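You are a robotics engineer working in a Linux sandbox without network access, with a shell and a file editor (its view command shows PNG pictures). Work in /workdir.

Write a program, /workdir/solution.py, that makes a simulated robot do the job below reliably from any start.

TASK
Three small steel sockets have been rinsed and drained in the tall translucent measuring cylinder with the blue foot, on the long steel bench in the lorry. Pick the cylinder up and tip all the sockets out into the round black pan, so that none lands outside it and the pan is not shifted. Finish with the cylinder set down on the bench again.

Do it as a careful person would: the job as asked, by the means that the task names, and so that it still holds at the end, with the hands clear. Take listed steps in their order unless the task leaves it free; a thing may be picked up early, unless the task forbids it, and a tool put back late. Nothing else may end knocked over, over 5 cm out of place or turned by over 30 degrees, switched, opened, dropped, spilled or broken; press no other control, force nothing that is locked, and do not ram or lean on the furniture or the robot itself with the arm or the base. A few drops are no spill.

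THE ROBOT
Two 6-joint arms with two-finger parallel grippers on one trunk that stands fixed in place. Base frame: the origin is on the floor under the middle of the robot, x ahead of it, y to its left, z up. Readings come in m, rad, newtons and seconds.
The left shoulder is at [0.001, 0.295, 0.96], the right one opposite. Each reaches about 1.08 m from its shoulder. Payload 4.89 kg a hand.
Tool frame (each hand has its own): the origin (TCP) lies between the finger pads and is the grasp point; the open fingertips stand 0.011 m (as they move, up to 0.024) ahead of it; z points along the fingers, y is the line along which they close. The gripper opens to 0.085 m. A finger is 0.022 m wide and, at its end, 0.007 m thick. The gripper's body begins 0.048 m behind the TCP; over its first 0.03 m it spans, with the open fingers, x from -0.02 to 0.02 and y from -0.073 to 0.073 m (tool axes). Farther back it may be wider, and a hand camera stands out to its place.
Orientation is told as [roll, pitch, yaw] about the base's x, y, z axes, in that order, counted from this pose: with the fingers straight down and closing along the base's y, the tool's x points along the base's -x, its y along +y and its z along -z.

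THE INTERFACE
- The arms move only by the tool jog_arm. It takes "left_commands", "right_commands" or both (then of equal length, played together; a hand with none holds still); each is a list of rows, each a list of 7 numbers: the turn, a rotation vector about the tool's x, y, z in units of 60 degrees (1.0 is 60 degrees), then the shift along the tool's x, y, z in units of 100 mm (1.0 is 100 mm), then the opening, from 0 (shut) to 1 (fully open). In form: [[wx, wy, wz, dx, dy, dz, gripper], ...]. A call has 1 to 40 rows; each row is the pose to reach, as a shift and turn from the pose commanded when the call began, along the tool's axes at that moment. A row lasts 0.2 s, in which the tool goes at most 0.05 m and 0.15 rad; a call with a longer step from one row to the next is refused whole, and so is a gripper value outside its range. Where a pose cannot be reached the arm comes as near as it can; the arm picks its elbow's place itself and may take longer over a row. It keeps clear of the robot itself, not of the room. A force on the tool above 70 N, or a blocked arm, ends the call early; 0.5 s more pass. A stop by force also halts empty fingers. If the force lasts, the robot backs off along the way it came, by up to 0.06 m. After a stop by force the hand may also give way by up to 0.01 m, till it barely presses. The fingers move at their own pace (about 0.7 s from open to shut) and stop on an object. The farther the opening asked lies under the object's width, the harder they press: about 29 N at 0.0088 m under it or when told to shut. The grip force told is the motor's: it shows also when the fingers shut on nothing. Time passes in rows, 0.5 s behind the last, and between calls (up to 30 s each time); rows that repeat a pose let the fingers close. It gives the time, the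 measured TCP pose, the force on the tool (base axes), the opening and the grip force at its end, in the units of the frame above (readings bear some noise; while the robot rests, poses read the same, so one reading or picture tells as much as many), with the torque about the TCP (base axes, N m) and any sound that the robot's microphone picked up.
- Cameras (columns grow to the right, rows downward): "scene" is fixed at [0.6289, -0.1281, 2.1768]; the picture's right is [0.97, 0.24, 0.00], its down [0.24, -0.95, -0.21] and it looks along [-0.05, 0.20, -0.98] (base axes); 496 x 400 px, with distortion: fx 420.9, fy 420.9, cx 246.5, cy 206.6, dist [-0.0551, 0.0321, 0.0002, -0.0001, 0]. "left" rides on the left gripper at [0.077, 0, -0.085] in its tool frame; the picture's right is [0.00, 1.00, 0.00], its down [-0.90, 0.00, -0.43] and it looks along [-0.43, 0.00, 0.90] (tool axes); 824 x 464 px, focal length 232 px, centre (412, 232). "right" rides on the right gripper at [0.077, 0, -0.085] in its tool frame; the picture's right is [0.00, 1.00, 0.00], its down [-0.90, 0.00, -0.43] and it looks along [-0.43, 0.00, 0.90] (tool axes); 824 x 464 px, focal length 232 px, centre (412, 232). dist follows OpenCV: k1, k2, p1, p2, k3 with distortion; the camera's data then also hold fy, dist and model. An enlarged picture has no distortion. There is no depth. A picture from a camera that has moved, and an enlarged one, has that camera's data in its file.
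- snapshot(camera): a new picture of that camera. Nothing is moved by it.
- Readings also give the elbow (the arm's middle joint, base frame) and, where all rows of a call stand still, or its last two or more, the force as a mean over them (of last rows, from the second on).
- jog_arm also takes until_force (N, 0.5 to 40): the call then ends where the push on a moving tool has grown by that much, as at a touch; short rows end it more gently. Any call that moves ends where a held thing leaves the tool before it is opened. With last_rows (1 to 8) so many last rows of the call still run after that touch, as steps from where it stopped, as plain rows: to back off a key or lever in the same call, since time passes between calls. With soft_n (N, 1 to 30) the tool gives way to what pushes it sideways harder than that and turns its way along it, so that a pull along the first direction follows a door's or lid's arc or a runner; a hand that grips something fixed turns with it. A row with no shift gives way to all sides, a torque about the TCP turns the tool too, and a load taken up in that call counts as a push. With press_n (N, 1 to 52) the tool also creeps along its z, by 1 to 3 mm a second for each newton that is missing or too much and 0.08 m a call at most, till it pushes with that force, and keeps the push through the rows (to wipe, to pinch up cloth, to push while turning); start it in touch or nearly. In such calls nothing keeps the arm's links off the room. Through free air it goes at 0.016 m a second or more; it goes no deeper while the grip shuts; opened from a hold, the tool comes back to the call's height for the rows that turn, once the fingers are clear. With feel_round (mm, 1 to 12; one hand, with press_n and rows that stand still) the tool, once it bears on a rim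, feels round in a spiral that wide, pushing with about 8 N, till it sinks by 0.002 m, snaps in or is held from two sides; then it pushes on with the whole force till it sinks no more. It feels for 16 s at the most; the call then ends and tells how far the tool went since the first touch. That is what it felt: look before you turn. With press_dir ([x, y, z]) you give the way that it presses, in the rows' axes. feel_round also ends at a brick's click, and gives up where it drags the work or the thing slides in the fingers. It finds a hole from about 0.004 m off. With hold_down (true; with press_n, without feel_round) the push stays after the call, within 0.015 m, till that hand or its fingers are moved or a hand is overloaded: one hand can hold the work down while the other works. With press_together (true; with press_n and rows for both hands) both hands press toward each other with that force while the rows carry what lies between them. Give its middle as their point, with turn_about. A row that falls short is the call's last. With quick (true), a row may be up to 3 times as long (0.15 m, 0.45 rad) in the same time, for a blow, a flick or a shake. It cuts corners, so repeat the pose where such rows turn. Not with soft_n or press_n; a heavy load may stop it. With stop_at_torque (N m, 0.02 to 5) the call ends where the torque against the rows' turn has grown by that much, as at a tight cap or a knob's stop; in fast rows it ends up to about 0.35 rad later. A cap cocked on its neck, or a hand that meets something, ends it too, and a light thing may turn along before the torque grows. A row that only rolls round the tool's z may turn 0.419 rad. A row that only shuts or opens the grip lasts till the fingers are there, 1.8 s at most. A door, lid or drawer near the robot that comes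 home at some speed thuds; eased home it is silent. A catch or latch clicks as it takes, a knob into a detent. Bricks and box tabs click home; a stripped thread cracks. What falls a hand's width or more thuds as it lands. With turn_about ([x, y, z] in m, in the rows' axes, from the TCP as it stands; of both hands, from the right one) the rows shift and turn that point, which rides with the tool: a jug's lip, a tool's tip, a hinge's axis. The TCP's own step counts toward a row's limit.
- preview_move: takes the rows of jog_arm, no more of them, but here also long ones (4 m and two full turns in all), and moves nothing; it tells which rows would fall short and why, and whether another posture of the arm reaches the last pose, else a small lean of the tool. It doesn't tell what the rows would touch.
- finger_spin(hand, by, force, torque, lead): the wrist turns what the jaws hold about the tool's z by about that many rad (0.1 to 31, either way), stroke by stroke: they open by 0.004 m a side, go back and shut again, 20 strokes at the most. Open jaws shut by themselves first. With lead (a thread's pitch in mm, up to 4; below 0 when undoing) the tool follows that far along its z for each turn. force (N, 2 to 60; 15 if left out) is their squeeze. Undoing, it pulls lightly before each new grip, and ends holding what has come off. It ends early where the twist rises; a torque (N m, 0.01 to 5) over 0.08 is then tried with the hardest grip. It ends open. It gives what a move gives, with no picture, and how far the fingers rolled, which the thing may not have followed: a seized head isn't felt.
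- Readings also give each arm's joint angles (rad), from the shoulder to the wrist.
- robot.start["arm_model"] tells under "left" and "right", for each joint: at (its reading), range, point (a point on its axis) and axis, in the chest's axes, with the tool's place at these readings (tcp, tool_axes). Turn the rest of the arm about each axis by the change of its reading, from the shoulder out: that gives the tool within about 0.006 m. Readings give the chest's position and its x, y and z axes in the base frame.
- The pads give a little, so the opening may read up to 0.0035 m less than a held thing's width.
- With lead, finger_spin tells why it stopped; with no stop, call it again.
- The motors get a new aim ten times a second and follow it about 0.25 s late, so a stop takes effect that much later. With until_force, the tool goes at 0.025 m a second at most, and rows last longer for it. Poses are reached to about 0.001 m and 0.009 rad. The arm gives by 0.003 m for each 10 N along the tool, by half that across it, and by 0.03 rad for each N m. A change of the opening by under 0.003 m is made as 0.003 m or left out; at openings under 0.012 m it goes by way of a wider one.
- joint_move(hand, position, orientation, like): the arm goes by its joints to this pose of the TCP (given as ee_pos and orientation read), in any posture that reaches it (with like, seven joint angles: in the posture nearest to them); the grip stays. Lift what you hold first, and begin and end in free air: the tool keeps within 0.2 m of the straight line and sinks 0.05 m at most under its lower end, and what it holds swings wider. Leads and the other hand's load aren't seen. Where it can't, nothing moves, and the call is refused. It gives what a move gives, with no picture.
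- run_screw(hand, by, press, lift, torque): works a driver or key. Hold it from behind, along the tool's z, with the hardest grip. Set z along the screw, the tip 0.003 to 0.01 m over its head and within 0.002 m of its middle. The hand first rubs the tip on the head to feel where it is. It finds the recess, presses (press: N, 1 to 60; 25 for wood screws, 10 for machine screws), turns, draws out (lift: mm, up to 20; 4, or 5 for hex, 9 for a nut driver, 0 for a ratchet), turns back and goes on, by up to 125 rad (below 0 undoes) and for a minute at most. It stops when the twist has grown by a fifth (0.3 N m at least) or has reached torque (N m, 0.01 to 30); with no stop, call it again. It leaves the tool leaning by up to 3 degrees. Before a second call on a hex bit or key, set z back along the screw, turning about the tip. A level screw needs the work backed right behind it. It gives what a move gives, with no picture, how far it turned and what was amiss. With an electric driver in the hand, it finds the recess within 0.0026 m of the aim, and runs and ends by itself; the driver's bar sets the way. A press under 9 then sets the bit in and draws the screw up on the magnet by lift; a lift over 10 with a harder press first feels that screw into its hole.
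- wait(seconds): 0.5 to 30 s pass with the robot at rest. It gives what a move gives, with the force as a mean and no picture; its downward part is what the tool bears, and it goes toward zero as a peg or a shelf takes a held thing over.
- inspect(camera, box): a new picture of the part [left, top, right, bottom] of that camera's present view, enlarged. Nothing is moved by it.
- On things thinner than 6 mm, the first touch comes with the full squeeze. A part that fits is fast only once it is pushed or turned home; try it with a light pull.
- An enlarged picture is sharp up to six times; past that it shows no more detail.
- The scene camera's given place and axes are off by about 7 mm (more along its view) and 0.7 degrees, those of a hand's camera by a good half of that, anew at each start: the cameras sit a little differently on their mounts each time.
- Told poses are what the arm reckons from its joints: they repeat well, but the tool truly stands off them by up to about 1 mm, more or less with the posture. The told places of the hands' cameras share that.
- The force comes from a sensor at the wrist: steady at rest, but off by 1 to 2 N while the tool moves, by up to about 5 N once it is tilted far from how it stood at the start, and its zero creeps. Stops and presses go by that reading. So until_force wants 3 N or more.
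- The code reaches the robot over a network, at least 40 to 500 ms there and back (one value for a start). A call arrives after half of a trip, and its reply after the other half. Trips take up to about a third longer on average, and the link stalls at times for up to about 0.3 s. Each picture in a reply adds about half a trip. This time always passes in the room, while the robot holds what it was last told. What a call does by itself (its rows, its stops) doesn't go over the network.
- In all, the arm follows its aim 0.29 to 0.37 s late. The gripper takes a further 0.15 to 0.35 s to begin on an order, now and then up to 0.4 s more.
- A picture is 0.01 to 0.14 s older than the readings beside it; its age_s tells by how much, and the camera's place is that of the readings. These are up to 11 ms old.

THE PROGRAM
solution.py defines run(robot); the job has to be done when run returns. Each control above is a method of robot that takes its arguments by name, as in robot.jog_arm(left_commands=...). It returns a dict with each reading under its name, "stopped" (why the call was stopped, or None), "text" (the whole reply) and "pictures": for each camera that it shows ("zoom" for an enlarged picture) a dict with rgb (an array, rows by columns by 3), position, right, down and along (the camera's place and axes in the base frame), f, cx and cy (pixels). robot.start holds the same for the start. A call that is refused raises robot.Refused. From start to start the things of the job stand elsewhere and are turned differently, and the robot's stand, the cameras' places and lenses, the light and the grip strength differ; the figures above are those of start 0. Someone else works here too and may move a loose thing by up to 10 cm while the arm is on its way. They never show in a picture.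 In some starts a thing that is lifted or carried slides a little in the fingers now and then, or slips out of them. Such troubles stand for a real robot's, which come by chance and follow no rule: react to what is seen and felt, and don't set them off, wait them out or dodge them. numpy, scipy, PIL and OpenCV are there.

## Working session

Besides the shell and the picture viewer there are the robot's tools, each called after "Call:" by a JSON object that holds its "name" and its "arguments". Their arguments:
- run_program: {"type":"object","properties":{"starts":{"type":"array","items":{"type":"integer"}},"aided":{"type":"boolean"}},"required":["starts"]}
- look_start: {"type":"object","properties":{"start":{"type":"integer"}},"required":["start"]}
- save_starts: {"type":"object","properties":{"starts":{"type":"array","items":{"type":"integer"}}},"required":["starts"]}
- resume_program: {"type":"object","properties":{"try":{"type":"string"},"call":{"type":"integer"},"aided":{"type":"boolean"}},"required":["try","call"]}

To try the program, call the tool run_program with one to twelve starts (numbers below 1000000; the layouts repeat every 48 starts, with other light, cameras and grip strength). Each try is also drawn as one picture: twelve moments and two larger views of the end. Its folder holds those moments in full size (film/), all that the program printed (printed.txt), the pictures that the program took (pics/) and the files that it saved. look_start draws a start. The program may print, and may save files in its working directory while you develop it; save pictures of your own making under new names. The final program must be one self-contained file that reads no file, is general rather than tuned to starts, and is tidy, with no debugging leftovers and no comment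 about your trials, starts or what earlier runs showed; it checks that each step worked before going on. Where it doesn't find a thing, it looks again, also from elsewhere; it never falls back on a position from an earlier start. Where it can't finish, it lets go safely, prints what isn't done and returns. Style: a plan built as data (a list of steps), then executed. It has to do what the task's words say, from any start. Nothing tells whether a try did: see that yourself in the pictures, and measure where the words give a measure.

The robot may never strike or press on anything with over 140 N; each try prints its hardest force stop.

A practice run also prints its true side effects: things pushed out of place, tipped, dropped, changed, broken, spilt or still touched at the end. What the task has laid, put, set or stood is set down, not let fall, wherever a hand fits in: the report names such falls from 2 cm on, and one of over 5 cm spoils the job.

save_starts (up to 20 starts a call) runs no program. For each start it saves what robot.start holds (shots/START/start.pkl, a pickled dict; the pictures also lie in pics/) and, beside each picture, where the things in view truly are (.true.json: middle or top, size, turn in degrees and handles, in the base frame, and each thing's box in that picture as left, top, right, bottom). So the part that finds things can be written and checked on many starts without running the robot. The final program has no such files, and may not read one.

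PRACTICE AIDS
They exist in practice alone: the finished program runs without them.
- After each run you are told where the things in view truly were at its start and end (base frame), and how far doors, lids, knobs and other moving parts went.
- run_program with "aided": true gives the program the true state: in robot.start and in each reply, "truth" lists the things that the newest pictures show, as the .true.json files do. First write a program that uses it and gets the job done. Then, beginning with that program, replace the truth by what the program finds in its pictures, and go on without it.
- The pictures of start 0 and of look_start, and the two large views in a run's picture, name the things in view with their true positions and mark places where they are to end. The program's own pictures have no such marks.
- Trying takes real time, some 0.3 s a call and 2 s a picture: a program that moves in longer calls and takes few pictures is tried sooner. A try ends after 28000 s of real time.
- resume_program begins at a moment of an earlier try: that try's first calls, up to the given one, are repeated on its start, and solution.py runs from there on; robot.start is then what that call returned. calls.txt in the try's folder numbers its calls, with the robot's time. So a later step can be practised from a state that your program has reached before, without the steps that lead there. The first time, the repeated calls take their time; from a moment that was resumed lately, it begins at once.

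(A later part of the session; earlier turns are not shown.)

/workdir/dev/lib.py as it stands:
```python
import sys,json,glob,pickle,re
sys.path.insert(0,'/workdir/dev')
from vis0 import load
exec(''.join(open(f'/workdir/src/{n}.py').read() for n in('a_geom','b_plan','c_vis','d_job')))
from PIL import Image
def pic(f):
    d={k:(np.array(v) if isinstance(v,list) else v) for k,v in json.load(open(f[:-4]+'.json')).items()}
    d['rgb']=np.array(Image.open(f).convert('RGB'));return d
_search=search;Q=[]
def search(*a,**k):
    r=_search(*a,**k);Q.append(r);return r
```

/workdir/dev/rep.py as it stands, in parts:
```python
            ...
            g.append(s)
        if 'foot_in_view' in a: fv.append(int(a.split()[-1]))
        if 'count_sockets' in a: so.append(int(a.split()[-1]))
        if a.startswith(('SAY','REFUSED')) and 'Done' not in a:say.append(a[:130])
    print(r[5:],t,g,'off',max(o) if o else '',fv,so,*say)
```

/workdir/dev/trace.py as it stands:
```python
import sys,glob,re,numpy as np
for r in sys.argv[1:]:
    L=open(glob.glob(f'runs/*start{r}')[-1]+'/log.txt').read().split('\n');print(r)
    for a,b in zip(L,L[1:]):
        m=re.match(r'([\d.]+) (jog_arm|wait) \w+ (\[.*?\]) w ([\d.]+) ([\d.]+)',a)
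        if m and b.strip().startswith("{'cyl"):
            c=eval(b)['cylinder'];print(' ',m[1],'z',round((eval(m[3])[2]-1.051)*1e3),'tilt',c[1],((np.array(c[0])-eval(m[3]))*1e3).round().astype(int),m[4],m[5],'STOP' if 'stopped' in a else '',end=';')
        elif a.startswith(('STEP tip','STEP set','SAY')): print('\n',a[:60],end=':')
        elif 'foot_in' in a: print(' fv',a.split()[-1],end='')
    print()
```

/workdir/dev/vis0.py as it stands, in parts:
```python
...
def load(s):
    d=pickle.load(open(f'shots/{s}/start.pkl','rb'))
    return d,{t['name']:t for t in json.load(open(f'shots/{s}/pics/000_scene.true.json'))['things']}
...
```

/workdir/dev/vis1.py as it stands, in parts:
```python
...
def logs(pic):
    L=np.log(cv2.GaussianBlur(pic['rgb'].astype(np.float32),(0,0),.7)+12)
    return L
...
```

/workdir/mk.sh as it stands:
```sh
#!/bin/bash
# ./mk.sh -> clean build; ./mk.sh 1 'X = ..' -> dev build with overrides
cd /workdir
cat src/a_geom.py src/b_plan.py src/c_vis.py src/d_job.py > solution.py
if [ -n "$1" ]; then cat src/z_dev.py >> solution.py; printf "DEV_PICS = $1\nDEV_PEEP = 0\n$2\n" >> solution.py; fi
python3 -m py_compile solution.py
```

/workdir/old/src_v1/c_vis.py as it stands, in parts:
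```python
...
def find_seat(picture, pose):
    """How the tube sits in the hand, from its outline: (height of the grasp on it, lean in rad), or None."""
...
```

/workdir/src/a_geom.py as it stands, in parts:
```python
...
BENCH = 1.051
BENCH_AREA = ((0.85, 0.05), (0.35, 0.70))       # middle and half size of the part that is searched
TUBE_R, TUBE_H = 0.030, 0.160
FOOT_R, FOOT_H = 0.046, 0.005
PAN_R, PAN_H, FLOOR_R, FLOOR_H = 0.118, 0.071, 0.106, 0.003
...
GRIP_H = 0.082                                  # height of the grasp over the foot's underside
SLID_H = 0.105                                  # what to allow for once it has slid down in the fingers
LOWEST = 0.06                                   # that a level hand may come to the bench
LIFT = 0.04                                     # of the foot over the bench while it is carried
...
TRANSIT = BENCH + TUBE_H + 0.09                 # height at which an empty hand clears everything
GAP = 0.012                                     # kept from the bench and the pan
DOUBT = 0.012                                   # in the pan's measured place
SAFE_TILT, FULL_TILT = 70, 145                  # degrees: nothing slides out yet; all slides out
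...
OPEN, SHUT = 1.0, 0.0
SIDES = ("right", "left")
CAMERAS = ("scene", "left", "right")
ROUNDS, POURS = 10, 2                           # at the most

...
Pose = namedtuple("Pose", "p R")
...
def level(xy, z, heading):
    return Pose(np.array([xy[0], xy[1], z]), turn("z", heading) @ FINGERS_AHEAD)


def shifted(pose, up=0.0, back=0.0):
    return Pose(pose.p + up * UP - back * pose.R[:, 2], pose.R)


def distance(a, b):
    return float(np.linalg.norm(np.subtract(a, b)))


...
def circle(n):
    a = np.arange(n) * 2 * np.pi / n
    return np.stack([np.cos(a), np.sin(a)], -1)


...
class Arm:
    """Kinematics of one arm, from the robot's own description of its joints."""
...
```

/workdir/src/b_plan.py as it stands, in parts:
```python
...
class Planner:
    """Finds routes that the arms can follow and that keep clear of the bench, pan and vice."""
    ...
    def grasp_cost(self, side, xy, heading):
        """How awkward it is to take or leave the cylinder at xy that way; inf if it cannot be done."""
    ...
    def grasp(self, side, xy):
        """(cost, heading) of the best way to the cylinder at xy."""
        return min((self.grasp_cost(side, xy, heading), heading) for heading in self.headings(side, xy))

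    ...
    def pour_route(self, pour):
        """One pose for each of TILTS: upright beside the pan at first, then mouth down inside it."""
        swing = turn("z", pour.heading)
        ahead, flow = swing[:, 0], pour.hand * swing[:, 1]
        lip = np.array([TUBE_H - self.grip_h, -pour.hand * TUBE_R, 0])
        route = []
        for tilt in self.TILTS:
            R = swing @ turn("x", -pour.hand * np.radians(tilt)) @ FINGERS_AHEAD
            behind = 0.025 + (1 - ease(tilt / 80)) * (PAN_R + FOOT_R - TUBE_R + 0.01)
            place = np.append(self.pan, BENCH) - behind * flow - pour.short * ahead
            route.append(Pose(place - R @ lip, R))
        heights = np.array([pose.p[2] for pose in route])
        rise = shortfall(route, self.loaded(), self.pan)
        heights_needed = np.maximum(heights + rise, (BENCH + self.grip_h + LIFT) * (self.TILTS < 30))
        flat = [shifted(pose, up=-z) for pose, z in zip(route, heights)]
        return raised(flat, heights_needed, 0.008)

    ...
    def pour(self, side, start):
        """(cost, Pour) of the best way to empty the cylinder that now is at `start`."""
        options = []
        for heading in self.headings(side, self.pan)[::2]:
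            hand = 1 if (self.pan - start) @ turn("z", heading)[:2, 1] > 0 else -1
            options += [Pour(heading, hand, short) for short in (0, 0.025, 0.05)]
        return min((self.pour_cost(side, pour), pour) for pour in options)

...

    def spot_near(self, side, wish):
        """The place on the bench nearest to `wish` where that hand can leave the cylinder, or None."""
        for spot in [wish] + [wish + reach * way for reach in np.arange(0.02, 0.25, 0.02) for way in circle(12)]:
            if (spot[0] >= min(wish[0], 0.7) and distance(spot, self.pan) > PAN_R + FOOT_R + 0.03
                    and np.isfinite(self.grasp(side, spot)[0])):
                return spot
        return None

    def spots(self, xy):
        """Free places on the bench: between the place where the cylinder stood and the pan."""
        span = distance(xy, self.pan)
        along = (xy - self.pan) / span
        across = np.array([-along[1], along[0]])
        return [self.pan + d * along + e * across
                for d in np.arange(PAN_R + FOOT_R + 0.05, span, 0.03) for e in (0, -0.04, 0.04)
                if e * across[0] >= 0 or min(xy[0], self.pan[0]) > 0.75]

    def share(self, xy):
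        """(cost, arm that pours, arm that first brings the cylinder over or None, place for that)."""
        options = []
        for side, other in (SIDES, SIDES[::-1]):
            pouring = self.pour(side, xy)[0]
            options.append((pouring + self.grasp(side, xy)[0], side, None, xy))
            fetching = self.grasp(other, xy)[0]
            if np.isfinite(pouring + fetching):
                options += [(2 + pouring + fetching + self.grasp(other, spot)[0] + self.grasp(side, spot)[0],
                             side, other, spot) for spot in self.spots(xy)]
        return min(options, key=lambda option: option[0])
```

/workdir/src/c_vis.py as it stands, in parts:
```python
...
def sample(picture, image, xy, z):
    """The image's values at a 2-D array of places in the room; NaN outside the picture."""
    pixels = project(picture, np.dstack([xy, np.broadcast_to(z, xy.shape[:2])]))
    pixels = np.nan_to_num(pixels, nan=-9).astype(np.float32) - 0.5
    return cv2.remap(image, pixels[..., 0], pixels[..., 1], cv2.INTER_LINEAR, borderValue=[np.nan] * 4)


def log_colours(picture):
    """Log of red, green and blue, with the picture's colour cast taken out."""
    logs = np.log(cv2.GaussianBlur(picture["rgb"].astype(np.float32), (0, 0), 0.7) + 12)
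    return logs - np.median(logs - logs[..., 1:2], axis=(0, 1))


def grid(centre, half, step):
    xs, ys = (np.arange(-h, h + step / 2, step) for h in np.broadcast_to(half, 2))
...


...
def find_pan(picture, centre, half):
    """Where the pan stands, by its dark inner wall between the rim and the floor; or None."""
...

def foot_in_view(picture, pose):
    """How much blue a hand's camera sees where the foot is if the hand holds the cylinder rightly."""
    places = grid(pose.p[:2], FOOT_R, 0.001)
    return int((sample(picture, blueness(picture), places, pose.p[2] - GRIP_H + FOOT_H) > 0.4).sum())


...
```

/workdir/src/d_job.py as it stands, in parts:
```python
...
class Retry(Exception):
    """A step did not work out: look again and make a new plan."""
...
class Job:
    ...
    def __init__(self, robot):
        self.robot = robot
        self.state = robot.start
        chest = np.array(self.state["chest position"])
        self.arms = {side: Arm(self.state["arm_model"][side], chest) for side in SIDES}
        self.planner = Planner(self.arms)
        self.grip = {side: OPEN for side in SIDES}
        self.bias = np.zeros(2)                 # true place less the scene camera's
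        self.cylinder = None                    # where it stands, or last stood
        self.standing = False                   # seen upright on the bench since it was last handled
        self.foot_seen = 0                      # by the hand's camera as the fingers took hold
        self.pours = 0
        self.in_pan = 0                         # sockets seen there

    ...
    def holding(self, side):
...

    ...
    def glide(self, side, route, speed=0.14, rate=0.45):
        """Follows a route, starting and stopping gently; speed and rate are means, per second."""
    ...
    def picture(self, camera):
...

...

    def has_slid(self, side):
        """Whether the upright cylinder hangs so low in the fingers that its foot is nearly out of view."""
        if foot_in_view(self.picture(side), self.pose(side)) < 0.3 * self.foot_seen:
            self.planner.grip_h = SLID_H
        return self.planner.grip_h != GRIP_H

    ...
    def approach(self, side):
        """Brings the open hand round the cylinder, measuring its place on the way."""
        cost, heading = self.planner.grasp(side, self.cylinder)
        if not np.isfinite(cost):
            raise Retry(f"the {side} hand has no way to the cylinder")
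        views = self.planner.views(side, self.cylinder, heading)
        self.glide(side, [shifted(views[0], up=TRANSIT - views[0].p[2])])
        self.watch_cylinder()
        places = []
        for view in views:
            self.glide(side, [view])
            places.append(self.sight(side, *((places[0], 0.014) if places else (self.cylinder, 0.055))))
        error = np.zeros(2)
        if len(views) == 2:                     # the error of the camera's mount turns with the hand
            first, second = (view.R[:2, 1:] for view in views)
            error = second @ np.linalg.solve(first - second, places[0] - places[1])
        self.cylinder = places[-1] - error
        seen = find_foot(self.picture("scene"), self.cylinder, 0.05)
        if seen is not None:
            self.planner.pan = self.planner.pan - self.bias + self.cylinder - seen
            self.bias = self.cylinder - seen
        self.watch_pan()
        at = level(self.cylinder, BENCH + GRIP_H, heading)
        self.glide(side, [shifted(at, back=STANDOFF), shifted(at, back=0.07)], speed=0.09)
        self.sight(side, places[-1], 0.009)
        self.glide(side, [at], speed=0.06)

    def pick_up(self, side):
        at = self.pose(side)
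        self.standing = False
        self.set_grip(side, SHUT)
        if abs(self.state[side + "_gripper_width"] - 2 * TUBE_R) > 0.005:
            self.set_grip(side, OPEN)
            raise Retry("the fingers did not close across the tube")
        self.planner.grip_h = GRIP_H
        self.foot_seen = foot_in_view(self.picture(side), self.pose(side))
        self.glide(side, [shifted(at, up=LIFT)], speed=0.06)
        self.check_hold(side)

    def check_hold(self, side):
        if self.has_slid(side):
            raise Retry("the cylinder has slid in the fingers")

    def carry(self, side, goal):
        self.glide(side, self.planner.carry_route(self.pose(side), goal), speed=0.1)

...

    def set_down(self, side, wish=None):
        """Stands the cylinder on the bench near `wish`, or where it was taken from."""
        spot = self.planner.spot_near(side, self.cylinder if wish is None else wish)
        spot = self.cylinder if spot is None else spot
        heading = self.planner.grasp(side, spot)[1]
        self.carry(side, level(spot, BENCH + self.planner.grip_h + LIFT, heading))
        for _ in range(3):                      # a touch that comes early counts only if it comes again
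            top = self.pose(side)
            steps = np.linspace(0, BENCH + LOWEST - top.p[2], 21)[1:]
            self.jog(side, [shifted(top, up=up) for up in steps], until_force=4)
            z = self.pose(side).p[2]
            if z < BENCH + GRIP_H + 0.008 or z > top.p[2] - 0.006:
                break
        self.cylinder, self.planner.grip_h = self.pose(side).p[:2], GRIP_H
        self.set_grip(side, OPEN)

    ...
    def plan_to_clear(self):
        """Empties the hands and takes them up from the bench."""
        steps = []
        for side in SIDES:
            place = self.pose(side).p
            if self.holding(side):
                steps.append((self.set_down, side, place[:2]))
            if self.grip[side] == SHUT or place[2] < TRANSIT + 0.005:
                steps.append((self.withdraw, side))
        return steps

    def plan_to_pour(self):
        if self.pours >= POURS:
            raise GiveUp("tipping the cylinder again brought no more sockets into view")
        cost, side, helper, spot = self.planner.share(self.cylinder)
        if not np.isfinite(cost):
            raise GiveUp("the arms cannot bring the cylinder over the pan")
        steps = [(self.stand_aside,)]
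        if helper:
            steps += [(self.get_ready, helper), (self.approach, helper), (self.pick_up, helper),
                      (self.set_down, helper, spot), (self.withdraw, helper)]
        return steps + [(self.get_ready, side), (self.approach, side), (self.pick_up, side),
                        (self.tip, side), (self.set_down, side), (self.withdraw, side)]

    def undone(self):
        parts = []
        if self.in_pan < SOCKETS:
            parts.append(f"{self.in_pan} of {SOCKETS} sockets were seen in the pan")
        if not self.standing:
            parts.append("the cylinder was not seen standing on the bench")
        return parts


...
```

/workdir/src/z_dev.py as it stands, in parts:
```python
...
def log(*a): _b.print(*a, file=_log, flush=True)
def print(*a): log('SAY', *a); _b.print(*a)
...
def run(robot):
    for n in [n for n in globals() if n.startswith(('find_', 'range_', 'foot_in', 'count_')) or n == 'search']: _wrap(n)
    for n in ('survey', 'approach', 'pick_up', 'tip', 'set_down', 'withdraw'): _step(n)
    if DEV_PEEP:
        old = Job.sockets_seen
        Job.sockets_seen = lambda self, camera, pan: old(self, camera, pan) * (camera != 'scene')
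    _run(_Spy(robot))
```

View /workdir/dev/t.png

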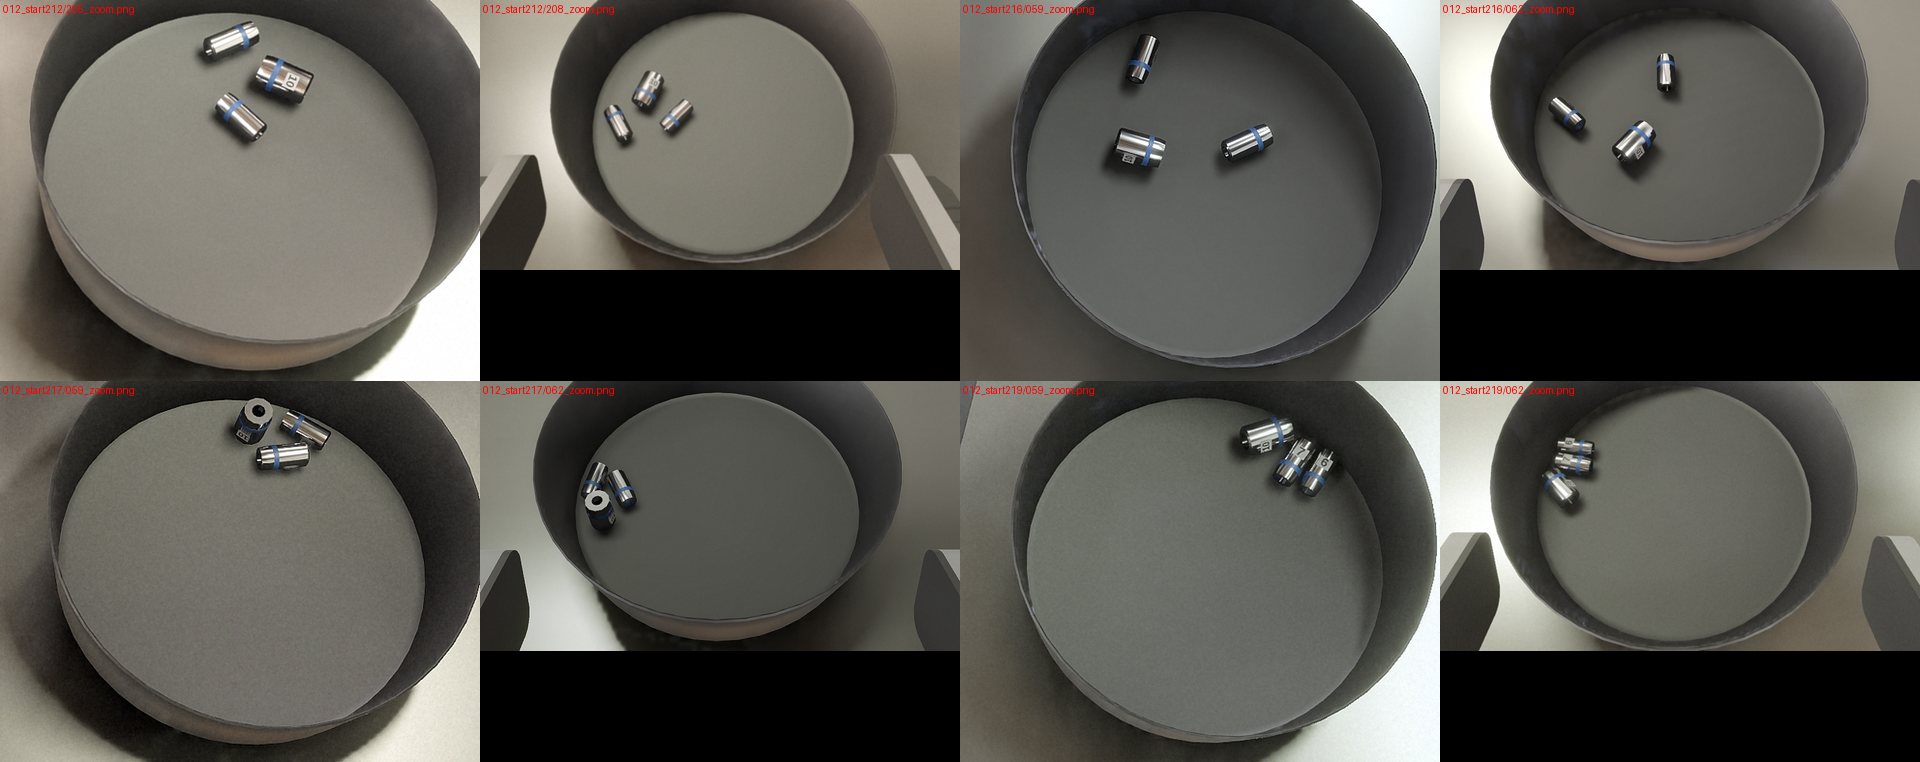

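```bash
cd /workdir && cat > dev/seat2.py <<'EOF'
exec(open('dev/lib.py').read())
if 'find_seat' not in globals(): exec(open('old/src_v1/c_vis.py').read().split('def find_seat')[1].join(['def find_seat','']))
def held(r):
    L=open(r+'/log.txt').read().split('\n');out=[];M=[]
    for a,b in zip(L,L[1:]):
        m=re.match(r'([\d.]+) (jog_arm|wait) \w+ (\[.*?\]) w ([\d.]+)',a)
        if m and b.strip().startswith("{'cyl"): M.append((np.array(eval(m[3])),eval(b)['cylinder']))
    k=0
    for f in sorted(glob.glob(r+'/pics/*_[lr]*.png'))[2:]:
        q=pic(f);z=.9031*q['along']-.4295*q['down'];x=-.4295*q['along']-.9031*q['down'];R=np.array([x,q['right'],z]).T
        for j in range(k,len(M)):
            p,c=M[j]
            if distance(q['position'],p+R@[.077,0,-.085])<.0025:
                out.append((f,q,Pose(p,R),(np.array(c[0])-p)@R,c[1]));k=j+1;break
    return out
def one(r):
    o=[]
    for f,q,pose,c,tl in held(r):
        if pose.R[2,0]<.99: continue
        s,k=find_seat(q,pose);o.append((f,c,s,k))
    return r,o
if __name__=='__main__':
  from multiprocessing import Pool
  cv2.setNumThreads(1)
  with Pool(4) as P: R=P.map(one,sorted(sum((glob.glob(f'runs/{a}*') for a in sys.argv[1:]),[])))
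  for r,o in R:
    if o:print(r[5:],' '.join(f'{(s[0]-.08-c[0])*1e3:.0f}/{(s[2]-c[2])*1e3:.0f}' for f,c,s,k in o),round(min(k for *_,k in o),2))
EOF
nproc; time python3 dev/seat2.py 009 010 011 012
```

```text
2
009_start1 2/3 1/5 2/4 0.8
009_start12 2/8 2/12 3/15 3/17 -0/8 0/7 -0/7 0/7 -1/7 0/3 0.77
009_start14 2/1 3/3 3/1 2/-0 -4/-15 2/-1 0.77
009_start21 1/4 -0/3 1/4 -52/-15 1/4 -0/-0 0.81
009_start26 -5/4 -4/9 -5/6 -4/8 -6/5 -7/8 -7/9 -7/3 -7/6 -6/5 0.87
009_start4 6/-7 5/-8 9/5 8/4 5/-8 5/-10 0.76
009_start7 -4/1 -4/2 -4/-3 -3/2 -4/-2 -4/-3 0.84
010_start101 -1/-11 -1/-9 -1/-13 -0/-10 -2/-11 -1/-12 0.87
010_start102 3/4 2/2 2/3 3/2 3/4 3/1 0.79
010_start105 1/3 1/3 0/3 1/8 1/2 1/3 0.82
010_start106 -12/4 -9/9 -9/6 -10/7 6/-4 6/-3 6/-3 6/-4 6/-3 5/-3 0.79
010_start107 4/3 5/6 5/8 5/8 5/7 5/5 0.85
010_start109 -0/12 -2/3 -1/8 1/8 -1/8 -0/11 0.83
010_start111 1/-1 1/-0 1/-1 2/-1 2/4 1/-0 0.81
010_start112 -4/2 -5/4 -5/2 -5/5 -4/5 -5/8 0.83
010_start113 -1/2 -0/4 -1/-0 -0/-0 -1/2 -0/1 0.87
010_start116 -4/2 -4/3 -3/0 -3/-1 -4/2 -4/2 0.86
011_start200 -7/1 -7/5 -6/5 -5/5 0.83
011_start201 -2/4 -3/2 -2/3 -2/4 0.86
011_start202 1/5 2/4 5/18 2/5 3/4 3/5 0.77
011_start203 8/8 7/3 4/-7 5/-3 6/1 4/-2 -68/-9 0.73
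011_start204 3/6 3/8 0.83
011_start205 -7/-9 -6/0 -6/-1 -5/-1 0.81
011_start206 1/8 0/4 1/3 1/3 0.76
011_start207 2/1 2/-1 2/2 3/2 2/0 2/5 0/1 1/0 0.81
011_start208 -3/1 -2/3 -4/4 -4/-7 -2/3 -2/-1 -2/3 0.82
011_start209 -2/9 -2/8 -2/8 -3/7 0.87
011_start210 0/5 -1/3 1/5 0/6 0.81
011_start211 3/10 2/3 3/8 3/7 2/8 2/7 0.8
012_start212 -3/2 -4/4 -4/4 -4/1 -4/1 -4/-0 -4/1 -3/2 -5/-3 -3/-0 -4/1 -3/-1 0.77
012_start213 4/-9 3/-12 3/-12 3/-12 3/-13 0/-9 0.79
012_start214 1/-4 -0/-16 0/-8 -13/-19 0.81
012_start215 -5/-0 -4/1 -5/5 -4/3 -9/-4 -9/-7 -4/-0 0.83
012_start216 -1/-8 -1/-9 -0/-7 -0/-8 0.88
012_start217 -4/-4 -4/-3 -5/-1 -4/-1 0.86
012_start218 4/5 4/2 -1/7 -0/14 -1/6 -1/5 0.81
012_start219 4/-7 4/-8 4/-5 4/-7 0.78
012_start220 -5/1 -4/5 -4/5 -3/6 0.79
012_start221 -2/-5 -1/-4 -3/-8 -1/-6 0.83
012_start222 -1/6 -2/6 5/6 4/-4 3/-5 3/-2 0.8
012_start223 0/-0 -0/-0 -0/-7 0/5 1/-1 -0/-3 1/4 0.82
real	0m36.451s
user	0m56.745s
sys	0m12.334s
```

```bash
cd /workdir && cat > dev/count3.py <<'EOF'
exec(open('dev/lib.py').read())
from collections import Counter
D=[]
for r in sorted(glob.glob('runs/009*')+glob.glob('runs/01*')):
    zs=sorted(glob.glob(r+'/pics/*zoom.png'))
    if not zs: continue
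    s=pic(sorted(glob.glob(r+'/pics/*scene.png'))[-1]);xy=find_pan(s,*BENCH_AREA)
    zs=zs[:1] if r<'runs/011' else zs[-1:] if r<'runs/012' else zs[-2:]
    for f in zs:
        p=pic(f);pan=xy
        if p['position'][2]<2: pan=np.array(re.findall(r'END survey \[.*?\] \[(.*?)\]',open(r+'/log.txt').read())[-1].split(),float)
        places=grid(pan,PAN_R,.0005);logs=log_colours(p)
        blue=sample(p,logs[...,2]-logs[...,0],places,BENCH+.012)
        inside=(np.linalg.norm(places-pan,axis=-1)<PAN_R)&np.isfinite(blue)
        D.append((f,p['position'][2]<2,np.where(inside,blue-np.median(blue[inside]),0),places))
def cnt(b,places,thr,k,amin,L):
    m=(b>thr).astype(np.uint8)
    m=cv2.morphologyEx(m,cv2.MORPH_OPEN,np.ones((2,2)))
    j=cv2.dilate(m,cv2.getStructuringElement(cv2.MORPH_ELLIPSE,(k,k)))
    n,lab=cv2.connectedComponents(j);t=0
    for i in range(1,n):
        band=places[(lab==i)&(m>0)]
        if amin<len(band)/4<300: t+=min(3,1+int(np.ptp(band@circle(16).T,axis=0).max()>L))
    return t
for thr in(.2,.25,.32):
  for k in(1,5,9):
    for amin in(12,20):
        c=[cnt(b,pl,thr,k,amin,.025) for f,h,b,pl in D]
        print(thr,k,amin,'scene',sorted(Counter(x for x,d in zip(c,D) if not d[1]).items()),'hand',sorted(Counter(x for x,d in zip(c,D) if d[1]).items()))
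EOF
python3 dev/count3.py
```

```text
0.2 1 12 scene [(2, 2), (3, 30), (4, 7), (5, 1)] hand [(3, 7), (4, 3), (5, 2)]
0.2 1 20 scene [(1, 1), (2, 1), (3, 35), (4, 2), (5, 1)] hand [(3, 9), (4, 3)]
0.2 5 12 scene [(2, 2), (3, 30), (4, 6), (5, 2)] hand [(3, 7), (4, 4), (5, 1)]
0.2 5 20 scene [(1, 1), (2, 1), (3, 35), (4, 2), (5, 1)] hand [(3, 8), (4, 4)]
0.2 9 12 scene [(2, 2), (3, 31), (4, 5), (5, 2)] hand [(2, 1), (3, 6), (4, 3), (5, 2)]
0.2 9 20 scene [(1, 1), (2, 1), (3, 35), (4, 2), (5, 1)] hand [(2, 1), (3, 6), (4, 4), (5, 1)]
0.25 1 12 scene [(1, 1), (2, 1), (3, 30), (4, 7), (6, 1)] hand [(3, 4), (4, 5), (5, 3)]
0.25 1 20 scene [(1, 1), (2, 1), (3, 35), (4, 2), (5, 1)] hand [(2, 1), (3, 4), (4, 7)]
0.25 5 12 scene [(1, 1), (2, 1), (3, 33), (4, 4), (5, 1)] hand [(3, 7), (4, 4), (5, 1)]
0.25 5 20 scene [(1, 1), (2, 1), (3, 37), (4, 1)] hand [(3, 9), (4, 3)]
0.25 9 12 scene [(1, 1), (2, 1), (3, 34), (4, 3), (5, 1)] hand [(2, 1), (3, 6), (4, 4), (5, 1)]
0.25 9 20 scene [(1, 1), (2, 1), (3, 37), (4, 1)] hand [(2, 1), (3, 7), (4, 4)]
0.32 1 12 scene [(1, 1), (3, 17), (4, 14), (5, 6), (6, 2)] hand [(3, 3), (4, 5), (5, 3), (6, 1)]
0.32 1 20 scene [(1, 1), (2, 5), (3, 30), (4, 3), (5, 1)] hand [(2, 2), (3, 5), (4, 5)]
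0.32 5 12 scene [(1, 1), (2, 1), (3, 34), (4, 3), (5, 1)] hand [(3, 5), (4, 6), (5, 1)]
0.32 5 20 scene [(1, 1), (2, 2), (3, 36), (4, 1)] hand [(3, 7), (4, 5)]
0.32 9 12 scene [(1, 1), (2, 1), (3, 37), (4, 1)] hand [(2, 1), (3, 8), (4, 3)]
0.32 9 20 scene [(1, 1), (2, 2), (3, 37)] hand [(2, 1), (3, 8), (4, 3)]
```

```bash
cd /workdir && sed -i '/^for thr in/,$d' dev/count3.py && cat >> dev/count3.py <<'EOF'
for f,h,b,places in D:
    m=(b>.25).astype(np.uint8);m=cv2.morphologyEx(m,cv2.MORPH_OPEN,np.ones((2,2)))
    n,lab=cv2.connectedComponents(cv2.dilate(m,np.ones((4,4))))
    o=sorted([(len(x)//4,int(np.ptp(x@circle(16).T,axis=0).max()*1e3)) for x in (places[(lab==i)&(m>0)] for i in range(1,n)) if len(x)>50],reverse=True)
    if h or len(o)!=3 or o[0][1]>23: print(f[5:17],'hand' if h else '',o)
EOF
python3 dev/count3.py
```

```text
009_start14/  [(82, 22), (78, 14)]
010_start101  [(72, 19), (63, 19), (54, 14), (15, 6)]
010_start105  [(74, 19), (60, 15), (49, 14), (17, 7)]
011_start207  [(59, 14)]
012_start212 hand [(45, 14), (40, 12), (37, 13), (14, 4)]
012_start213 hand [(86, 24), (68, 16), (65, 18)]
012_start214 hand [(74, 17), (70, 22), (66, 16)]
012_start215 hand [(69, 22), (66, 20), (58, 16)]
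012_start216 hand [(86, 21), (63, 14), (53, 14), (28, 8)]
012_start217 hand [(56, 17), (56, 14), (53, 14), (28, 7), (14, 5)]
012_start218 hand [(83, 19), (70, 20), (61, 19)]
012_start219  [(110, 29), (53, 19)]
012_start219 hand [(117, 32), (70, 19)]
012_start220 hand [(94, 25), (52, 14)]
012_start221 hand [(64, 18), (48, 15), (33, 9), (30, 10), (17, 8)]
012_start222  [(72, 19), (52, 14), (44, 15), (20, 7), (19, 7)]
012_start222 hand [(87, 23), (74, 20), (71, 21), (32, 8)]
012_start223 hand [(88, 24), (74, 21), (73, 21)]
```

```bash
cd /workdir && python3 - <<'EOF'
a=open('src/a_geom.py').read()
a=a.replace('''SLID_H = 0.105                                  # what to allow for once it has slid down in the fingers
''','''GRIP_DEPTH = 0.004                              # of the tube's axis behind the middle of the pads
SLIDE = 0.015                                   # down through the fingers that calls for a new grasp
SLID_H = 0.105                                  # grasp height to allow for after such a slide
''')
a=a.replace('ROUNDS, POURS = 10, 2 ','ROUNDS, POURS = 14, 2 ')
open('src/a_geom.py','w').write(a)

b=open('src/b_plan.py').read()
b=b.replace('(PAN_R + FOOT_R - TUBE_R + 0.01)','(PAN_R + FOOT_R - TUBE_R + 0.03)')
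open('src/b_plan.py','w').write(b)

c=open('src/c_vis.py').read()
c=c[:c.index('def foot_in_view')]+'''def rim_height(picture, pose):
    """How far the held tube's rim stands over the fingers, from its outline in that hand's camera."""
    light = np.log(cv2.GaussianBlur(picture["rgb"].astype(np.float32).mean(-1), (0, 0), 1.2) + 12)
    flanks, rims = (np.tanh(np.abs(cv2.Sobel(light, -1, *order)) / 0.07) for order in ((1, 0), (0, 1)))
    eye = (picture["position"] - pose.p) @ pose.R
    arc = np.radians(np.r_[-60:61:10, 130:231:20])

    def score(seats, tolerance):
        top, aside, deep, lean = seats.T[..., None]

        def strength(image, along, angle):
            x, y, z = np.broadcast_arrays(along, TUBE_R * np.sin(angle), -TUBE_R * np.cos(angle))
            local = np.stack([x * np.cos(lean) - z * np.sin(lean), aside + y,
                              deep + x * np.sin(lean) + z * np.cos(lean)], -1)
            points = pose.p + local @ pose.R.T
            spread = cv2.GaussianBlur(cv2.dilate(image, np.ones((tolerance, tolerance))), (0, 0), tolerance / 4)
            return np.nan_to_num(sample(picture, spread, points[..., :2], points[..., 2])).mean(1)

        along = top * np.linspace(0.2, 1, 10)
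        tangent = np.arccos(TUBE_R / (deep + along * lean - eye[2]))
        return strength(flanks, along, tangent) + strength(flanks, along, -tangent) + 2 * strength(rims, top, arc)

    seat = np.array([0.06, 0, 0, 0])            # the rim's height, shift across and along the fingers, lean
    for tolerance, spans in ((5, ((0.045, 61), (0.006, 5), (0.018, 10), (0.2, 9))),
                             (1, ((0.003, 13), (0.002, 7), (0.004, 9), (0.05, 7)))):
        seats = seat + np.stack(np.meshgrid(*(np.linspace(-h, h, n) for h, n in spans)), -1).reshape(-1, 4)
        seat = seats[score(seats, tolerance).argmax()]
    return seat[0]


def count_sockets(picture, pan):
    """How many sockets an enlarged picture shows in the pan, by their blue bands."""
    places = grid(pan, PAN_R, 0.0005)
    logs = log_colours(picture)
    blue = sample(picture, logs[..., 2] - logs[..., 0], places, BENCH + 0.012)
    inside = (np.linalg.norm(places - pan, axis=-1) < PAN_R) & np.isfinite(blue)
    bands = (inside & (blue > np.median(blue[inside]) + 0.25)).astype(np.uint8)
    bands = cv2.morphologyEx(bands, cv2.MORPH_OPEN, np.ones((2, 2)))
    count, labels = cv2.connectedComponents(cv2.dilate(bands, np.ones((4, 4))))
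    lengths = np.array([np.ptp(places[labels * bands == label] @ circle(16).T, axis=0).max()
                        for label in range(1, count)])
    return int((lengths > 0.011).sum() + (lengths > 0.025).sum())           # two bands may touch


'''
open('src/c_vis.py','w').write(c)

d=open('src/d_job.py').read()
d=d.replace('''        self.foot_seen = 0                      # by the hand's camera as the fingers took hold
''','''        self.rim = None                         # its height over the fingers as they took hold
''')
i,j=d.index('    def has_slid'),d.index('    # Steps')
d=d[:i]+'''    def check_hold(self, side):
        if rim_height(self.picture(side), self.pose(side)) < self.rim - SLIDE:
            self.planner.grip_h = SLID_H
            raise Retry("the cylinder has slid down in the fingers")

'''+d[j:]
d=d.replace('''    def check_hold(self, side):
        if self.has_slid(side):
            raise Retry("the cylinder has slid in the fingers")

''','')
d=d.replace("self.foot_seen = foot_in_view(","self.rim = rim_height(")
d=d.replace("        self.has_slid(side)\n","        self.check_hold(side)\n")
d=d.replace("        self.glide(side, [at], speed=0.06)\n","        self.glide(side, [shifted(at, back=-GRIP_DEPTH)], speed=0.06)\n")
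d=d.replace("        self.planner.grip_h = GRIP_H\n        self.rim","        self.rim")
i,j=d.index('    def set_down'),d.index('        for _ in range(3):')
d=d[:i]+'''    def bring_to(self, side, wish=None):
        """Carries the cylinder over a free place near `wish`, or near where it was taken from."""
        spot = self.planner.spot_near(side, self.cylinder if wish is None else wish)
        spot = self.cylinder if spot is None else spot
        heading = self.planner.grasp(side, spot)[1]
        self.carry(side, level(spot, BENCH + self.planner.grip_h + LIFT, heading))

    def set_down(self, side):
        """Lowers the cylinder till its foot meets the bench, and lets go."""
'''+d[j:]
i,j=d.index('        steps = []\n        for side in SIDES:\n            place'),d.index('    def plan_to_pour')
d=d[:i]+'''        steps = []
        for side in SIDES:
            now = self.pose(side)
            if self.holding(side):
                if not self.planner.may_leave(side, now):
                    steps.append((self.bring_to, side, now.p[:2]))
                steps.append((self.set_down, side))
            if self.grip[side] == SHUT or now.p[2] < TRANSIT + 0.005:
                steps.append((self.withdraw, side))
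        return steps

'''+d[j:]
i,j=d.index('        steps = [(self.stand_aside,)]'),d.index('    def undone')
d=d[:i]+'''
        def handle(hand, *errands):
            return [(self.get_ready, hand), (self.approach, hand), (self.pick_up, hand), *errands,
                    (self.set_down, hand), (self.withdraw, hand)]

        relay = handle(helper, (self.bring_to, helper, spot)) if helper else []
        return [(self.stand_aside,)] + relay + handle(side, (self.tip, side), (self.bring_to, side))

'''+d[j:]
open('src/d_job.py','w').write(d)

b=open('src/b_plan.py').read()
b=b.replace('''    def spot_near(self, side, wish):''','''    def may_leave(self, side, pose):
        """Whether a hand at that pose can stand the cylinder straight down and let go."""
        heading = np.arctan2(pose.R[1, 2], pose.R[0, 2])
        return (pose.R[2, 0] > 0.998 and distance(pose.p[:2], self.pan) > PAN_R + FOOT_R + 0.03
                and np.isfinite(self.grasp_cost(side, pose.p[:2], heading)))

    def spot_near(self, side, wish):''')
open('src/b_plan.py','w').write(b)
z=open('src/z_dev.py').read()
z=z.replace("'foot_in'","'rim_h'").replace("'tip', 'set_down'","'tip', 'bring_to', 'set_down'")
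open('src/z_dev.py','w').write(z)
r=open('dev/rep.py').read()
r=r.replace("if 'foot_in_view' in a: fv.append(int(a.split()[-1]))","if 'rim_height' in a: fv.append(round(float(a.split()[-1])*1e3))")
r=r.replace("say.append(a[:130])","say.append(a[:130].replace('SAY Looking again, because the','|'))")
open('dev/rep.py','w').write(r)
t=open('dev/trace.py').read()
open('dev/trace.py','w').write(t.replace("'foot_in'","'rim_h'"))
EOF
./mk.sh 1; cat > dev/plan_t3.py <<'EOF'
exec(open('dev/lib.py').read())
rng=np.random.default_rng(0);bad=[];ml=[];n=0
for s in range(48):
    d,T=load(s);P=Planner({h:Arm(d['arm_model'][h],np.array(d['chest position'])) for h in SIDES})
    pan=np.array(T['drain pan']['centre'][:2]);c=np.array(T['measuring cylinder']['centre'][:2]);P.vice=.62 if s not in(11,20) else .72
    P.pan=pan;cost,side,other,spot=P.share(c);r=P.pour_route(P.pour(side,spot)[1]);ml.append((s,round(cost,1),int(P.may_leave(side,r[0]))))
    for k in range(4):
        a=rng.uniform(0,7);v=rng.uniform(.05,.1)*np.array([np.cos(a),np.sin(a)])
        P.pan=pan+v*(k%2);cc=c+v*(1-k%2)
        if distance(P.pan,cc)<.18: continue
        n+=1
        if not np.isfinite(P.share(cc)[0]): bad.append((s,k%2,cc.round(2).tolist(),P.pan.round(2).tolist()))
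print(max(m[1] for m in ml),[m for m in ml if not m[2]]);print(n,*bad,sep='\n')
EOF
python3 dev/plan_t3.py
```

```text
2.6 []
192
(10, 1, [0.96, -0.15], [0.96, 0.12])
(21, 1, [0.86, -0.15], [1.1, 0.1])
(26, 1, [0.86, -0.2], [1.08, 0.29])
(37, 1, [0.8, -0.3], [0.75, -0.12])
```

```bash
cd /workdir && python3 - <<'EOF'
b=open('src/b_plan.py').read()
i,j=b.index('        return [self.pan + d * along'),b.index('    def share')
b=b[:i]+'''        places = [self.pan + d * along + e * across for d in np.arange(PAN_R + FOOT_R + 0.05, span, 0.03)
                  for e in (0, -0.04, 0.04, -0.1, 0.1)]
        return [place for place in places if place[0] >= min(xy[0], self.pan[0], INBOARD)]

'''+b[j:]
b=b.replace('min(wish[0], 0.7)','min(wish[0], INBOARD)')
b=b.replace('PAN_R + FOOT_R + 0.03\n','BESIDE_PAN\n').replace('PAN_R + FOOT_R + 0.05, span','BESIDE_PAN + 0.02, span')
open('src/b_plan.py','w').write(b)
a=open('src/a_geom.py').read()
a=a.replace('''TUBE_R, TUBE_H =''','''INBOARD = 0.70                                  # x from which a place is well clear of the bench's edge
TUBE_R, TUBE_H =''')
a=a.replace('''DOUBT = 0.012 ''','''BESIDE_PAN = PAN_R + FOOT_R + 0.03              # least distance at which the cylinder is stood by the pan
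DOUBT = 0.012 ''')
open('src/a_geom.py','w').write(a)
EOF
./mk.sh 1; python3 dev/plan_t3.py
```

```text
2.6 []
192
(21, 1, [0.86, -0.15], [1.1, 0.1])
(26, 1, [0.86, -0.2], [1.08, 0.29])
(37, 1, [0.8, -0.3], [0.75, -0.12])
```

Call:
{"name": "run_program", "arguments": {"starts": [224,225,226,227,228,229,230,231,232,233,234,235], "aided": true}}

```text
start 224: the program ran to its end; ended at 91 s after 51 calls; force stops 0; side effects: none; picture: runs/013_start224/film.png
truly, at the start (base frame, m): measuring cylinder middle [0.864, -0.251, 1.131], turned 180.0 degrees; drain pan middle [0.816, 0.259, 1.086], turned 61.0 degrees; 7 mm socket middle [0.873, -0.24, 1.069], turned 180.0 degrees; 10 mm socket middle [0.851, -0.251, 1.069], turned 180.0 degrees
truly, at the end (base frame, m): measuring cylinder middle [0.86, -0.249, 1.131], turned -180.0 degrees; drain pan middle [0.815, 0.259, 1.086], turned 61.0 degrees; 6 mm socket middle [0.796, 0.318, 1.061], turned -136.0 degrees; 7 mm socket middle [0.77, 0.307, 1.062], turned 85.0 degrees; 10 mm socket middle [0.757, 0.286, 1.064], turned -13.0 degrees
Done: the sockets lie in the pan and the cylinder stands on the bench.

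start 225: the program ran to its end; ended at 86 s after 51 calls; force stops 0; side effects: none; picture: runs/013_start225/film.png
truly, at the start (base frame, m): measuring cylinder middle [0.75, -0.362, 1.131], turned -180.0 degrees; drain pan middle [0.762, -0.009, 1.086], turned 94.0 degrees; 6 mm socket middle [0.759, -0.373, 1.069], turned 180.0 degrees; 7 mm socket middle [0.759, -0.351, 1.069], turned -180.0 degrees; 10 mm socket middle [0.737, -0.362, 1.069], turned -180.0 degrees
truly, at the end (base frame, m): measuring cylinder middle [0.746, -0.362, 1.131], turned -173.0 degrees; drain pan middle [0.762, -0.007, 1.086], turned 94.0 degrees; 6 mm socket middle [0.788, 0.034, 1.062], turned 134.0 degrees; 7 mm socket middle [0.731, 0.071, 1.062], turned -47.0 degrees; 10 mm socket middle [0.753, 0.055, 1.064], turned 164.0 degrees; vice handle middle [0.545, 0.7, 1.084], turned to 0.0 degrees (shut 0.0, open 5400.0)
truly, parts that move: vice handle turns from 0 (shut) to 5400 (open) degrees: 0 at the start, 0 to 0 on the way, 0 at the end
Done: the sockets lie in the pan and the cylinder stands on the bench.

start 226: the program ran to its end; ended at 94 s after 51 calls; force stops 0; side effects: none; picture: runs/013_start226/film.png
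truly, at the start (base frame, m): measuring cylinder middle [0.641, -0.201, 1.131], turned 180.0 degrees; drain pan middle [0.876, 0.128, 1.086], turned 30.0 degrees; 6 mm socket middle [0.65, -0.212, 1.069], turned 180.0 degrees; 7 mm socket middle [0.65, -0.19, 1.069], turned 180.0 degrees; 10 mm socket middle [0.628, -0.201, 1.069], turned 180.0 degrees
truly, at the end (base frame, m): measuring cylinder middle [0.635, -0.199, 1.131], turned 170.0 degrees; drain pan middle [0.876, 0.13, 1.086], turned 30.0 degrees; 6 mm socket middle [0.964, 0.135, 1.062], turned 169.0 degrees; 7 mm socket middle [0.912, 0.204, 1.062], turned -28.0 degrees; 10 mm socket middle [0.859, 0.213, 1.064], turned -38.0 degrees
truly, parts that move: vice jaw slides from 0 (shut) to 90 (open) mm: 0 at the start, 0 to 0 on the way, 0 at the end
Done: the sockets lie in the pan and the cylinder stands on the bench.

start 227: the program ran to its end; ended at 109 s after 51 calls; force stops 0; side effects: none; picture: runs/013_start227/film.png
truly, at the start (base frame, m): measuring cylinder middle [0.75, -0.141, 1.131], turned 180.0 degrees; drain pan middle [0.922, 0.297, 1.086], turned 109.0 degrees; 6 mm socket middle [0.759, -0.152, 1.069], turned 180.0 degrees; 7 mm socket middle [0.759, -0.13, 1.069], turned 180.0 degrees; 10 mm socket middle [0.737, -0.141, 1.069], turned 180.0 degrees
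truly, at the end (base frame, m): measuring cylinder middle [0.747, -0.138, 1.131], turned 180.0 degrees; drain pan middle [0.922, 0.297, 1.086], turned 109.0 degrees; 6 mm socket middle [0.98, 0.369, 1.061], turned 38.0 degrees; 7 mm socket middle [0.933, 0.386, 1.062], turned -175.0 degrees; 10 mm socket middle [0.952, 0.363, 1.064], turned 37.0 degrees; vice jaw middle [0.71, 0.7, 1.132], slid to 0.0 (shut 0.0, open 0.09); vice handle middle [0.545, 0.7, 1.084], turned to 0.0 degrees (shut 0.0, open 5400.0)
truly, parts that move: vice handle turns from 0 (shut) to 5400 (open) degrees: 0 at the start, 0 to 0 on the way, 0 at the end; vice jaw slides from 0 (shut) to 90 (open) mm: 0 at the start, 0 to 0 on the way, 0 at the end
Done: the sockets lie in the pan and the cylinder stands on the bench.

start 228: the program ran to its end; ended at 84 s after 51 calls; force stops 0; side effects: none; picture: runs/013_start228/film.png
truly, at the start (base frame, m): measuring cylinder middle [0.711, -0.251, 1.131], turned -180.0 degrees; drain pan middle [0.91, 0.034, 1.086], turned 86.0 degrees; 6 mm socket middle [0.72, -0.262, 1.069], turned 180.0 degrees; 7 mm socket middle [0.72, -0.24, 1.069], turned -180.0 degrees; 10 mm socket middle [0.698, -0.251, 1.069], turned -180.0 degrees
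truly, at the end (base frame, m): measuring cylinder middle [0.708, -0.251, 1.131], turned 180.0 degrees; drain pan middle [0.91, 0.034, 1.086], turned 86.0 degrees; 6 mm socket middle [0.893, 0.121, 1.061], turned 82.0 degrees; 7 mm socket middle [0.916, 0.063, 1.062], turned 109.0 degrees; 10 mm socket middle [0.848, 0.09, 1.064], turned 156.0 degrees
Done: the sockets lie in the pan and the cylinder stands on the bench.

start 229: the program ran to its end; ended at 75 s after 51 calls; force stops 0; side effects: none; picture: runs/013_start229/film.png
truly, at the start (base frame, m): measuring cylinder middle [0.8, -0.3, 1.131], turned 180.0 degrees; drain pan middle [0.744, -0.026, 1.086], turned 73.0 degrees; 6 mm socket middle [0.809, -0.311, 1.069], turned 180.0 degrees; 7 mm socket middle [0.809, -0.289, 1.069], turned 180.0 degrees; 10 mm socket middle [0.787, -0.3, 1.069], turned 180.0 degrees
truly, at the end (base frame, m): measuring cylinder middle [0.797, -0.301, 1.131], turned -180.0 degrees; drain pan middle [0.744, -0.025, 1.086], turned 74.0 degrees; 6 mm socket middle [0.774, 0.045, 1.061], turned 65.0 degrees; 7 mm socket middle [0.748, 0.026, 1.062], turned 172.0 degrees; 10 mm socket middle [0.729, 0.057, 1.069], turned 159.0 degrees
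Done: the sockets lie in the pan and the cylinder stands on the bench.

start 230: the program ran to its end; ended at 141 s after 79 calls; force stops 0; side effects: none; picture: runs/013_start230/film.png
truly, at the start (base frame, m): measuring cylinder middle [0.959, -0.151, 1.131], turned 180.0 degrees; drain pan middle [0.96, 0.345, 1.086], turned -37.0 degrees; 6 mm socket middle [0.968, -0.162, 1.069], turned 180.0 degrees; 7 mm socket middle [0.968, -0.14, 1.069], turned 180.0 degrees; 10 mm socket middle [0.946, -0.151, 1.069], turned 180.0 degrees
truly, at the end (base frame, m): measuring cylinder middle [0.87, 0.065, 1.131], turned -165.0 degrees; drain pan middle [0.96, 0.345, 1.086], turned -37.0 degrees; 6 mm socket middle [0.991, 0.383, 1.062], turned 53.0 degrees; 7 mm socket middle [0.979, 0.426, 1.062], turned -153.0 degrees; 10 mm socket middle [0.941, 0.418, 1.069], turned 110.0 degrees
Done: the sockets lie in the pan and the cylinder stands on the bench.

start 231: the program ran to its end; ended at 77 s after 51 calls; force stops 0; side effects: none; picture: runs/013_start231/film.png
truly, at the start (base frame, m): measuring cylinder middle [0.8, -0.076, 1.131], turned 180.0 degrees; drain pan middle [0.873, 0.179, 1.086], turned -137.0 degrees; 6 mm socket middle [0.809, -0.087, 1.069], turned 180.0 degrees; 7 mm socket middle [0.809, -0.065, 1.069], turned 180.0 degrees; 10 mm socket middle [0.787, -0.076, 1.069], turned 180.0 degrees
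truly, at the end (base frame, m): measuring cylinder middle [0.795, -0.076, 1.131], turned -173.0 degrees; drain pan middle [0.873, 0.179, 1.086], turned -137.0 degrees; 6 mm socket middle [0.933, 0.22, 1.062], turned 113.0 degrees; 7 mm socket middle [0.908, 0.237, 1.062], turned -15.0 degrees; 10 mm socket middle [0.875, 0.268, 1.064], turned 100.0 degrees
Done: the sockets lie in the pan and the cylinder stands on the bench.

start 232: the program ran to its end; ended at 95 s after 51 calls; force stops 0; side effects: none; picture: runs/013_start232/film.png
truly, at the start (base frame, m): measuring cylinder middle [0.928, -0.251, 1.131], turned 180.0 degrees; drain pan middle [0.72, 0.129, 1.086], turned -90.0 degrees; 10 mm socket middle [0.915, -0.251, 1.069], turned 180.0 degrees
truly, at the end (base frame, m): measuring cylinder middle [0.92, -0.252, 1.131], turned -177.0 degrees; drain pan middle [0.72, 0.129, 1.086], turned -90.0 degrees; 6 mm socket middle [0.758, 0.209, 1.062], turned -3.0 degrees; 7 mm socket middle [0.737, 0.203, 1.062], turned -44.0 degrees; 10 mm socket middle [0.671, 0.191, 1.064], turned 149.0 degrees
Done: the sockets lie in the pan and the cylinder stands on the bench.

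start 233: the program ran to its end; ended at 81 s after 51 calls; force stops 0; side effects: none; picture: runs/013_start233/film.png
truly, at the start (base frame, m): measuring cylinder middle [0.75, -0.153, 1.131], turned 180.0 degrees; drain pan middle [0.719, 0.135, 1.086], turned -45.0 degrees; 6 mm socket middle [0.759, -0.164, 1.069], turned 180.0 degrees; 7 mm socket middle [0.759, -0.142, 1.069], turned 180.0 degrees; 10 mm socket middle [0.737, -0.153, 1.069], turned 180.0 degrees
truly, at the end (base frame, m): measuring cylinder middle [0.746, -0.152, 1.131], turned -180.0 degrees; drain pan middle [0.719, 0.135, 1.086], turned -45.0 degrees; 6 mm socket middle [0.738, 0.22, 1.062], turned 13.0 degrees; 7 mm socket middle [0.72, 0.227, 1.069], turned 169.0 degrees; 10 mm socket middle [0.695, 0.225, 1.069], turned -172.0 degrees
Done: the sockets lie in the pan and the cylinder stands on the bench.

start 234: the program ran to its end; ended at 93 s after 53 calls; force stops 0; side effects: none; picture: runs/013_start234/film.png
truly, at the start (base frame, m): measuring cylinder middle [0.8, -0.039, 1.131], turned 180.0 degrees; drain pan middle [0.964, 0.343, 1.086], turned -28.0 degrees; 6 mm socket middle [0.809, -0.05, 1.069], turned 180.0 degrees; 7 mm socket middle [0.809, -0.028, 1.069], turned 180.0 degrees; 10 mm socket middle [0.787, -0.039, 1.069], turned 180.0 degrees
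truly, at the end (base frame, m): measuring cylinder middle [0.794, -0.037, 1.131], turned -179.0 degrees; drain pan middle [0.964, 0.343, 1.086], turned -28.0 degrees; 6 mm socket middle [0.988, 0.422, 1.062], turned -78.0 degrees; 7 mm socket middle [0.95, 0.401, 1.062], turned 90.0 degrees; 10 mm socket middle [0.926, 0.415, 1.064], turned 113.0 degrees
Done: the sockets lie in the pan and the cylinder stands on the bench.

start 235: the program ran to its end; ended at 89 s after 55 calls; force stops 0; side effects: none; picture: runs/013_start235/film.png
truly, at the start (base frame, m): measuring cylinder middle [0.8, -0.022, 1.131], turned -180.0 degrees; drain pan middle [0.729, 0.212, 1.086], turned -82.0 degrees; 6 mm socket middle [0.809, -0.033, 1.069], turned 180.0 degrees; 7 mm socket middle [0.809, -0.011, 1.069], turned -180.0 degrees; 10 mm socket middle [0.787, -0.022, 1.069], turned -180.0 degrees
truly, at the end (base frame, m): measuring cylinder middle [0.797, -0.023, 1.131], turned -179.0 degrees; drain pan middle [0.728, 0.214, 1.086], turned -82.0 degrees; 6 mm socket middle [0.696, 0.302, 1.069], turned -37.0 degrees; 7 mm socket middle [0.765, 0.296, 1.062], turned 18.0 degrees; 10 mm socket middle [0.656, 0.266, 1.064], turned 94.0 degrees
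Done: the sockets lie in the pan and the cylinder stands on the bench.
```

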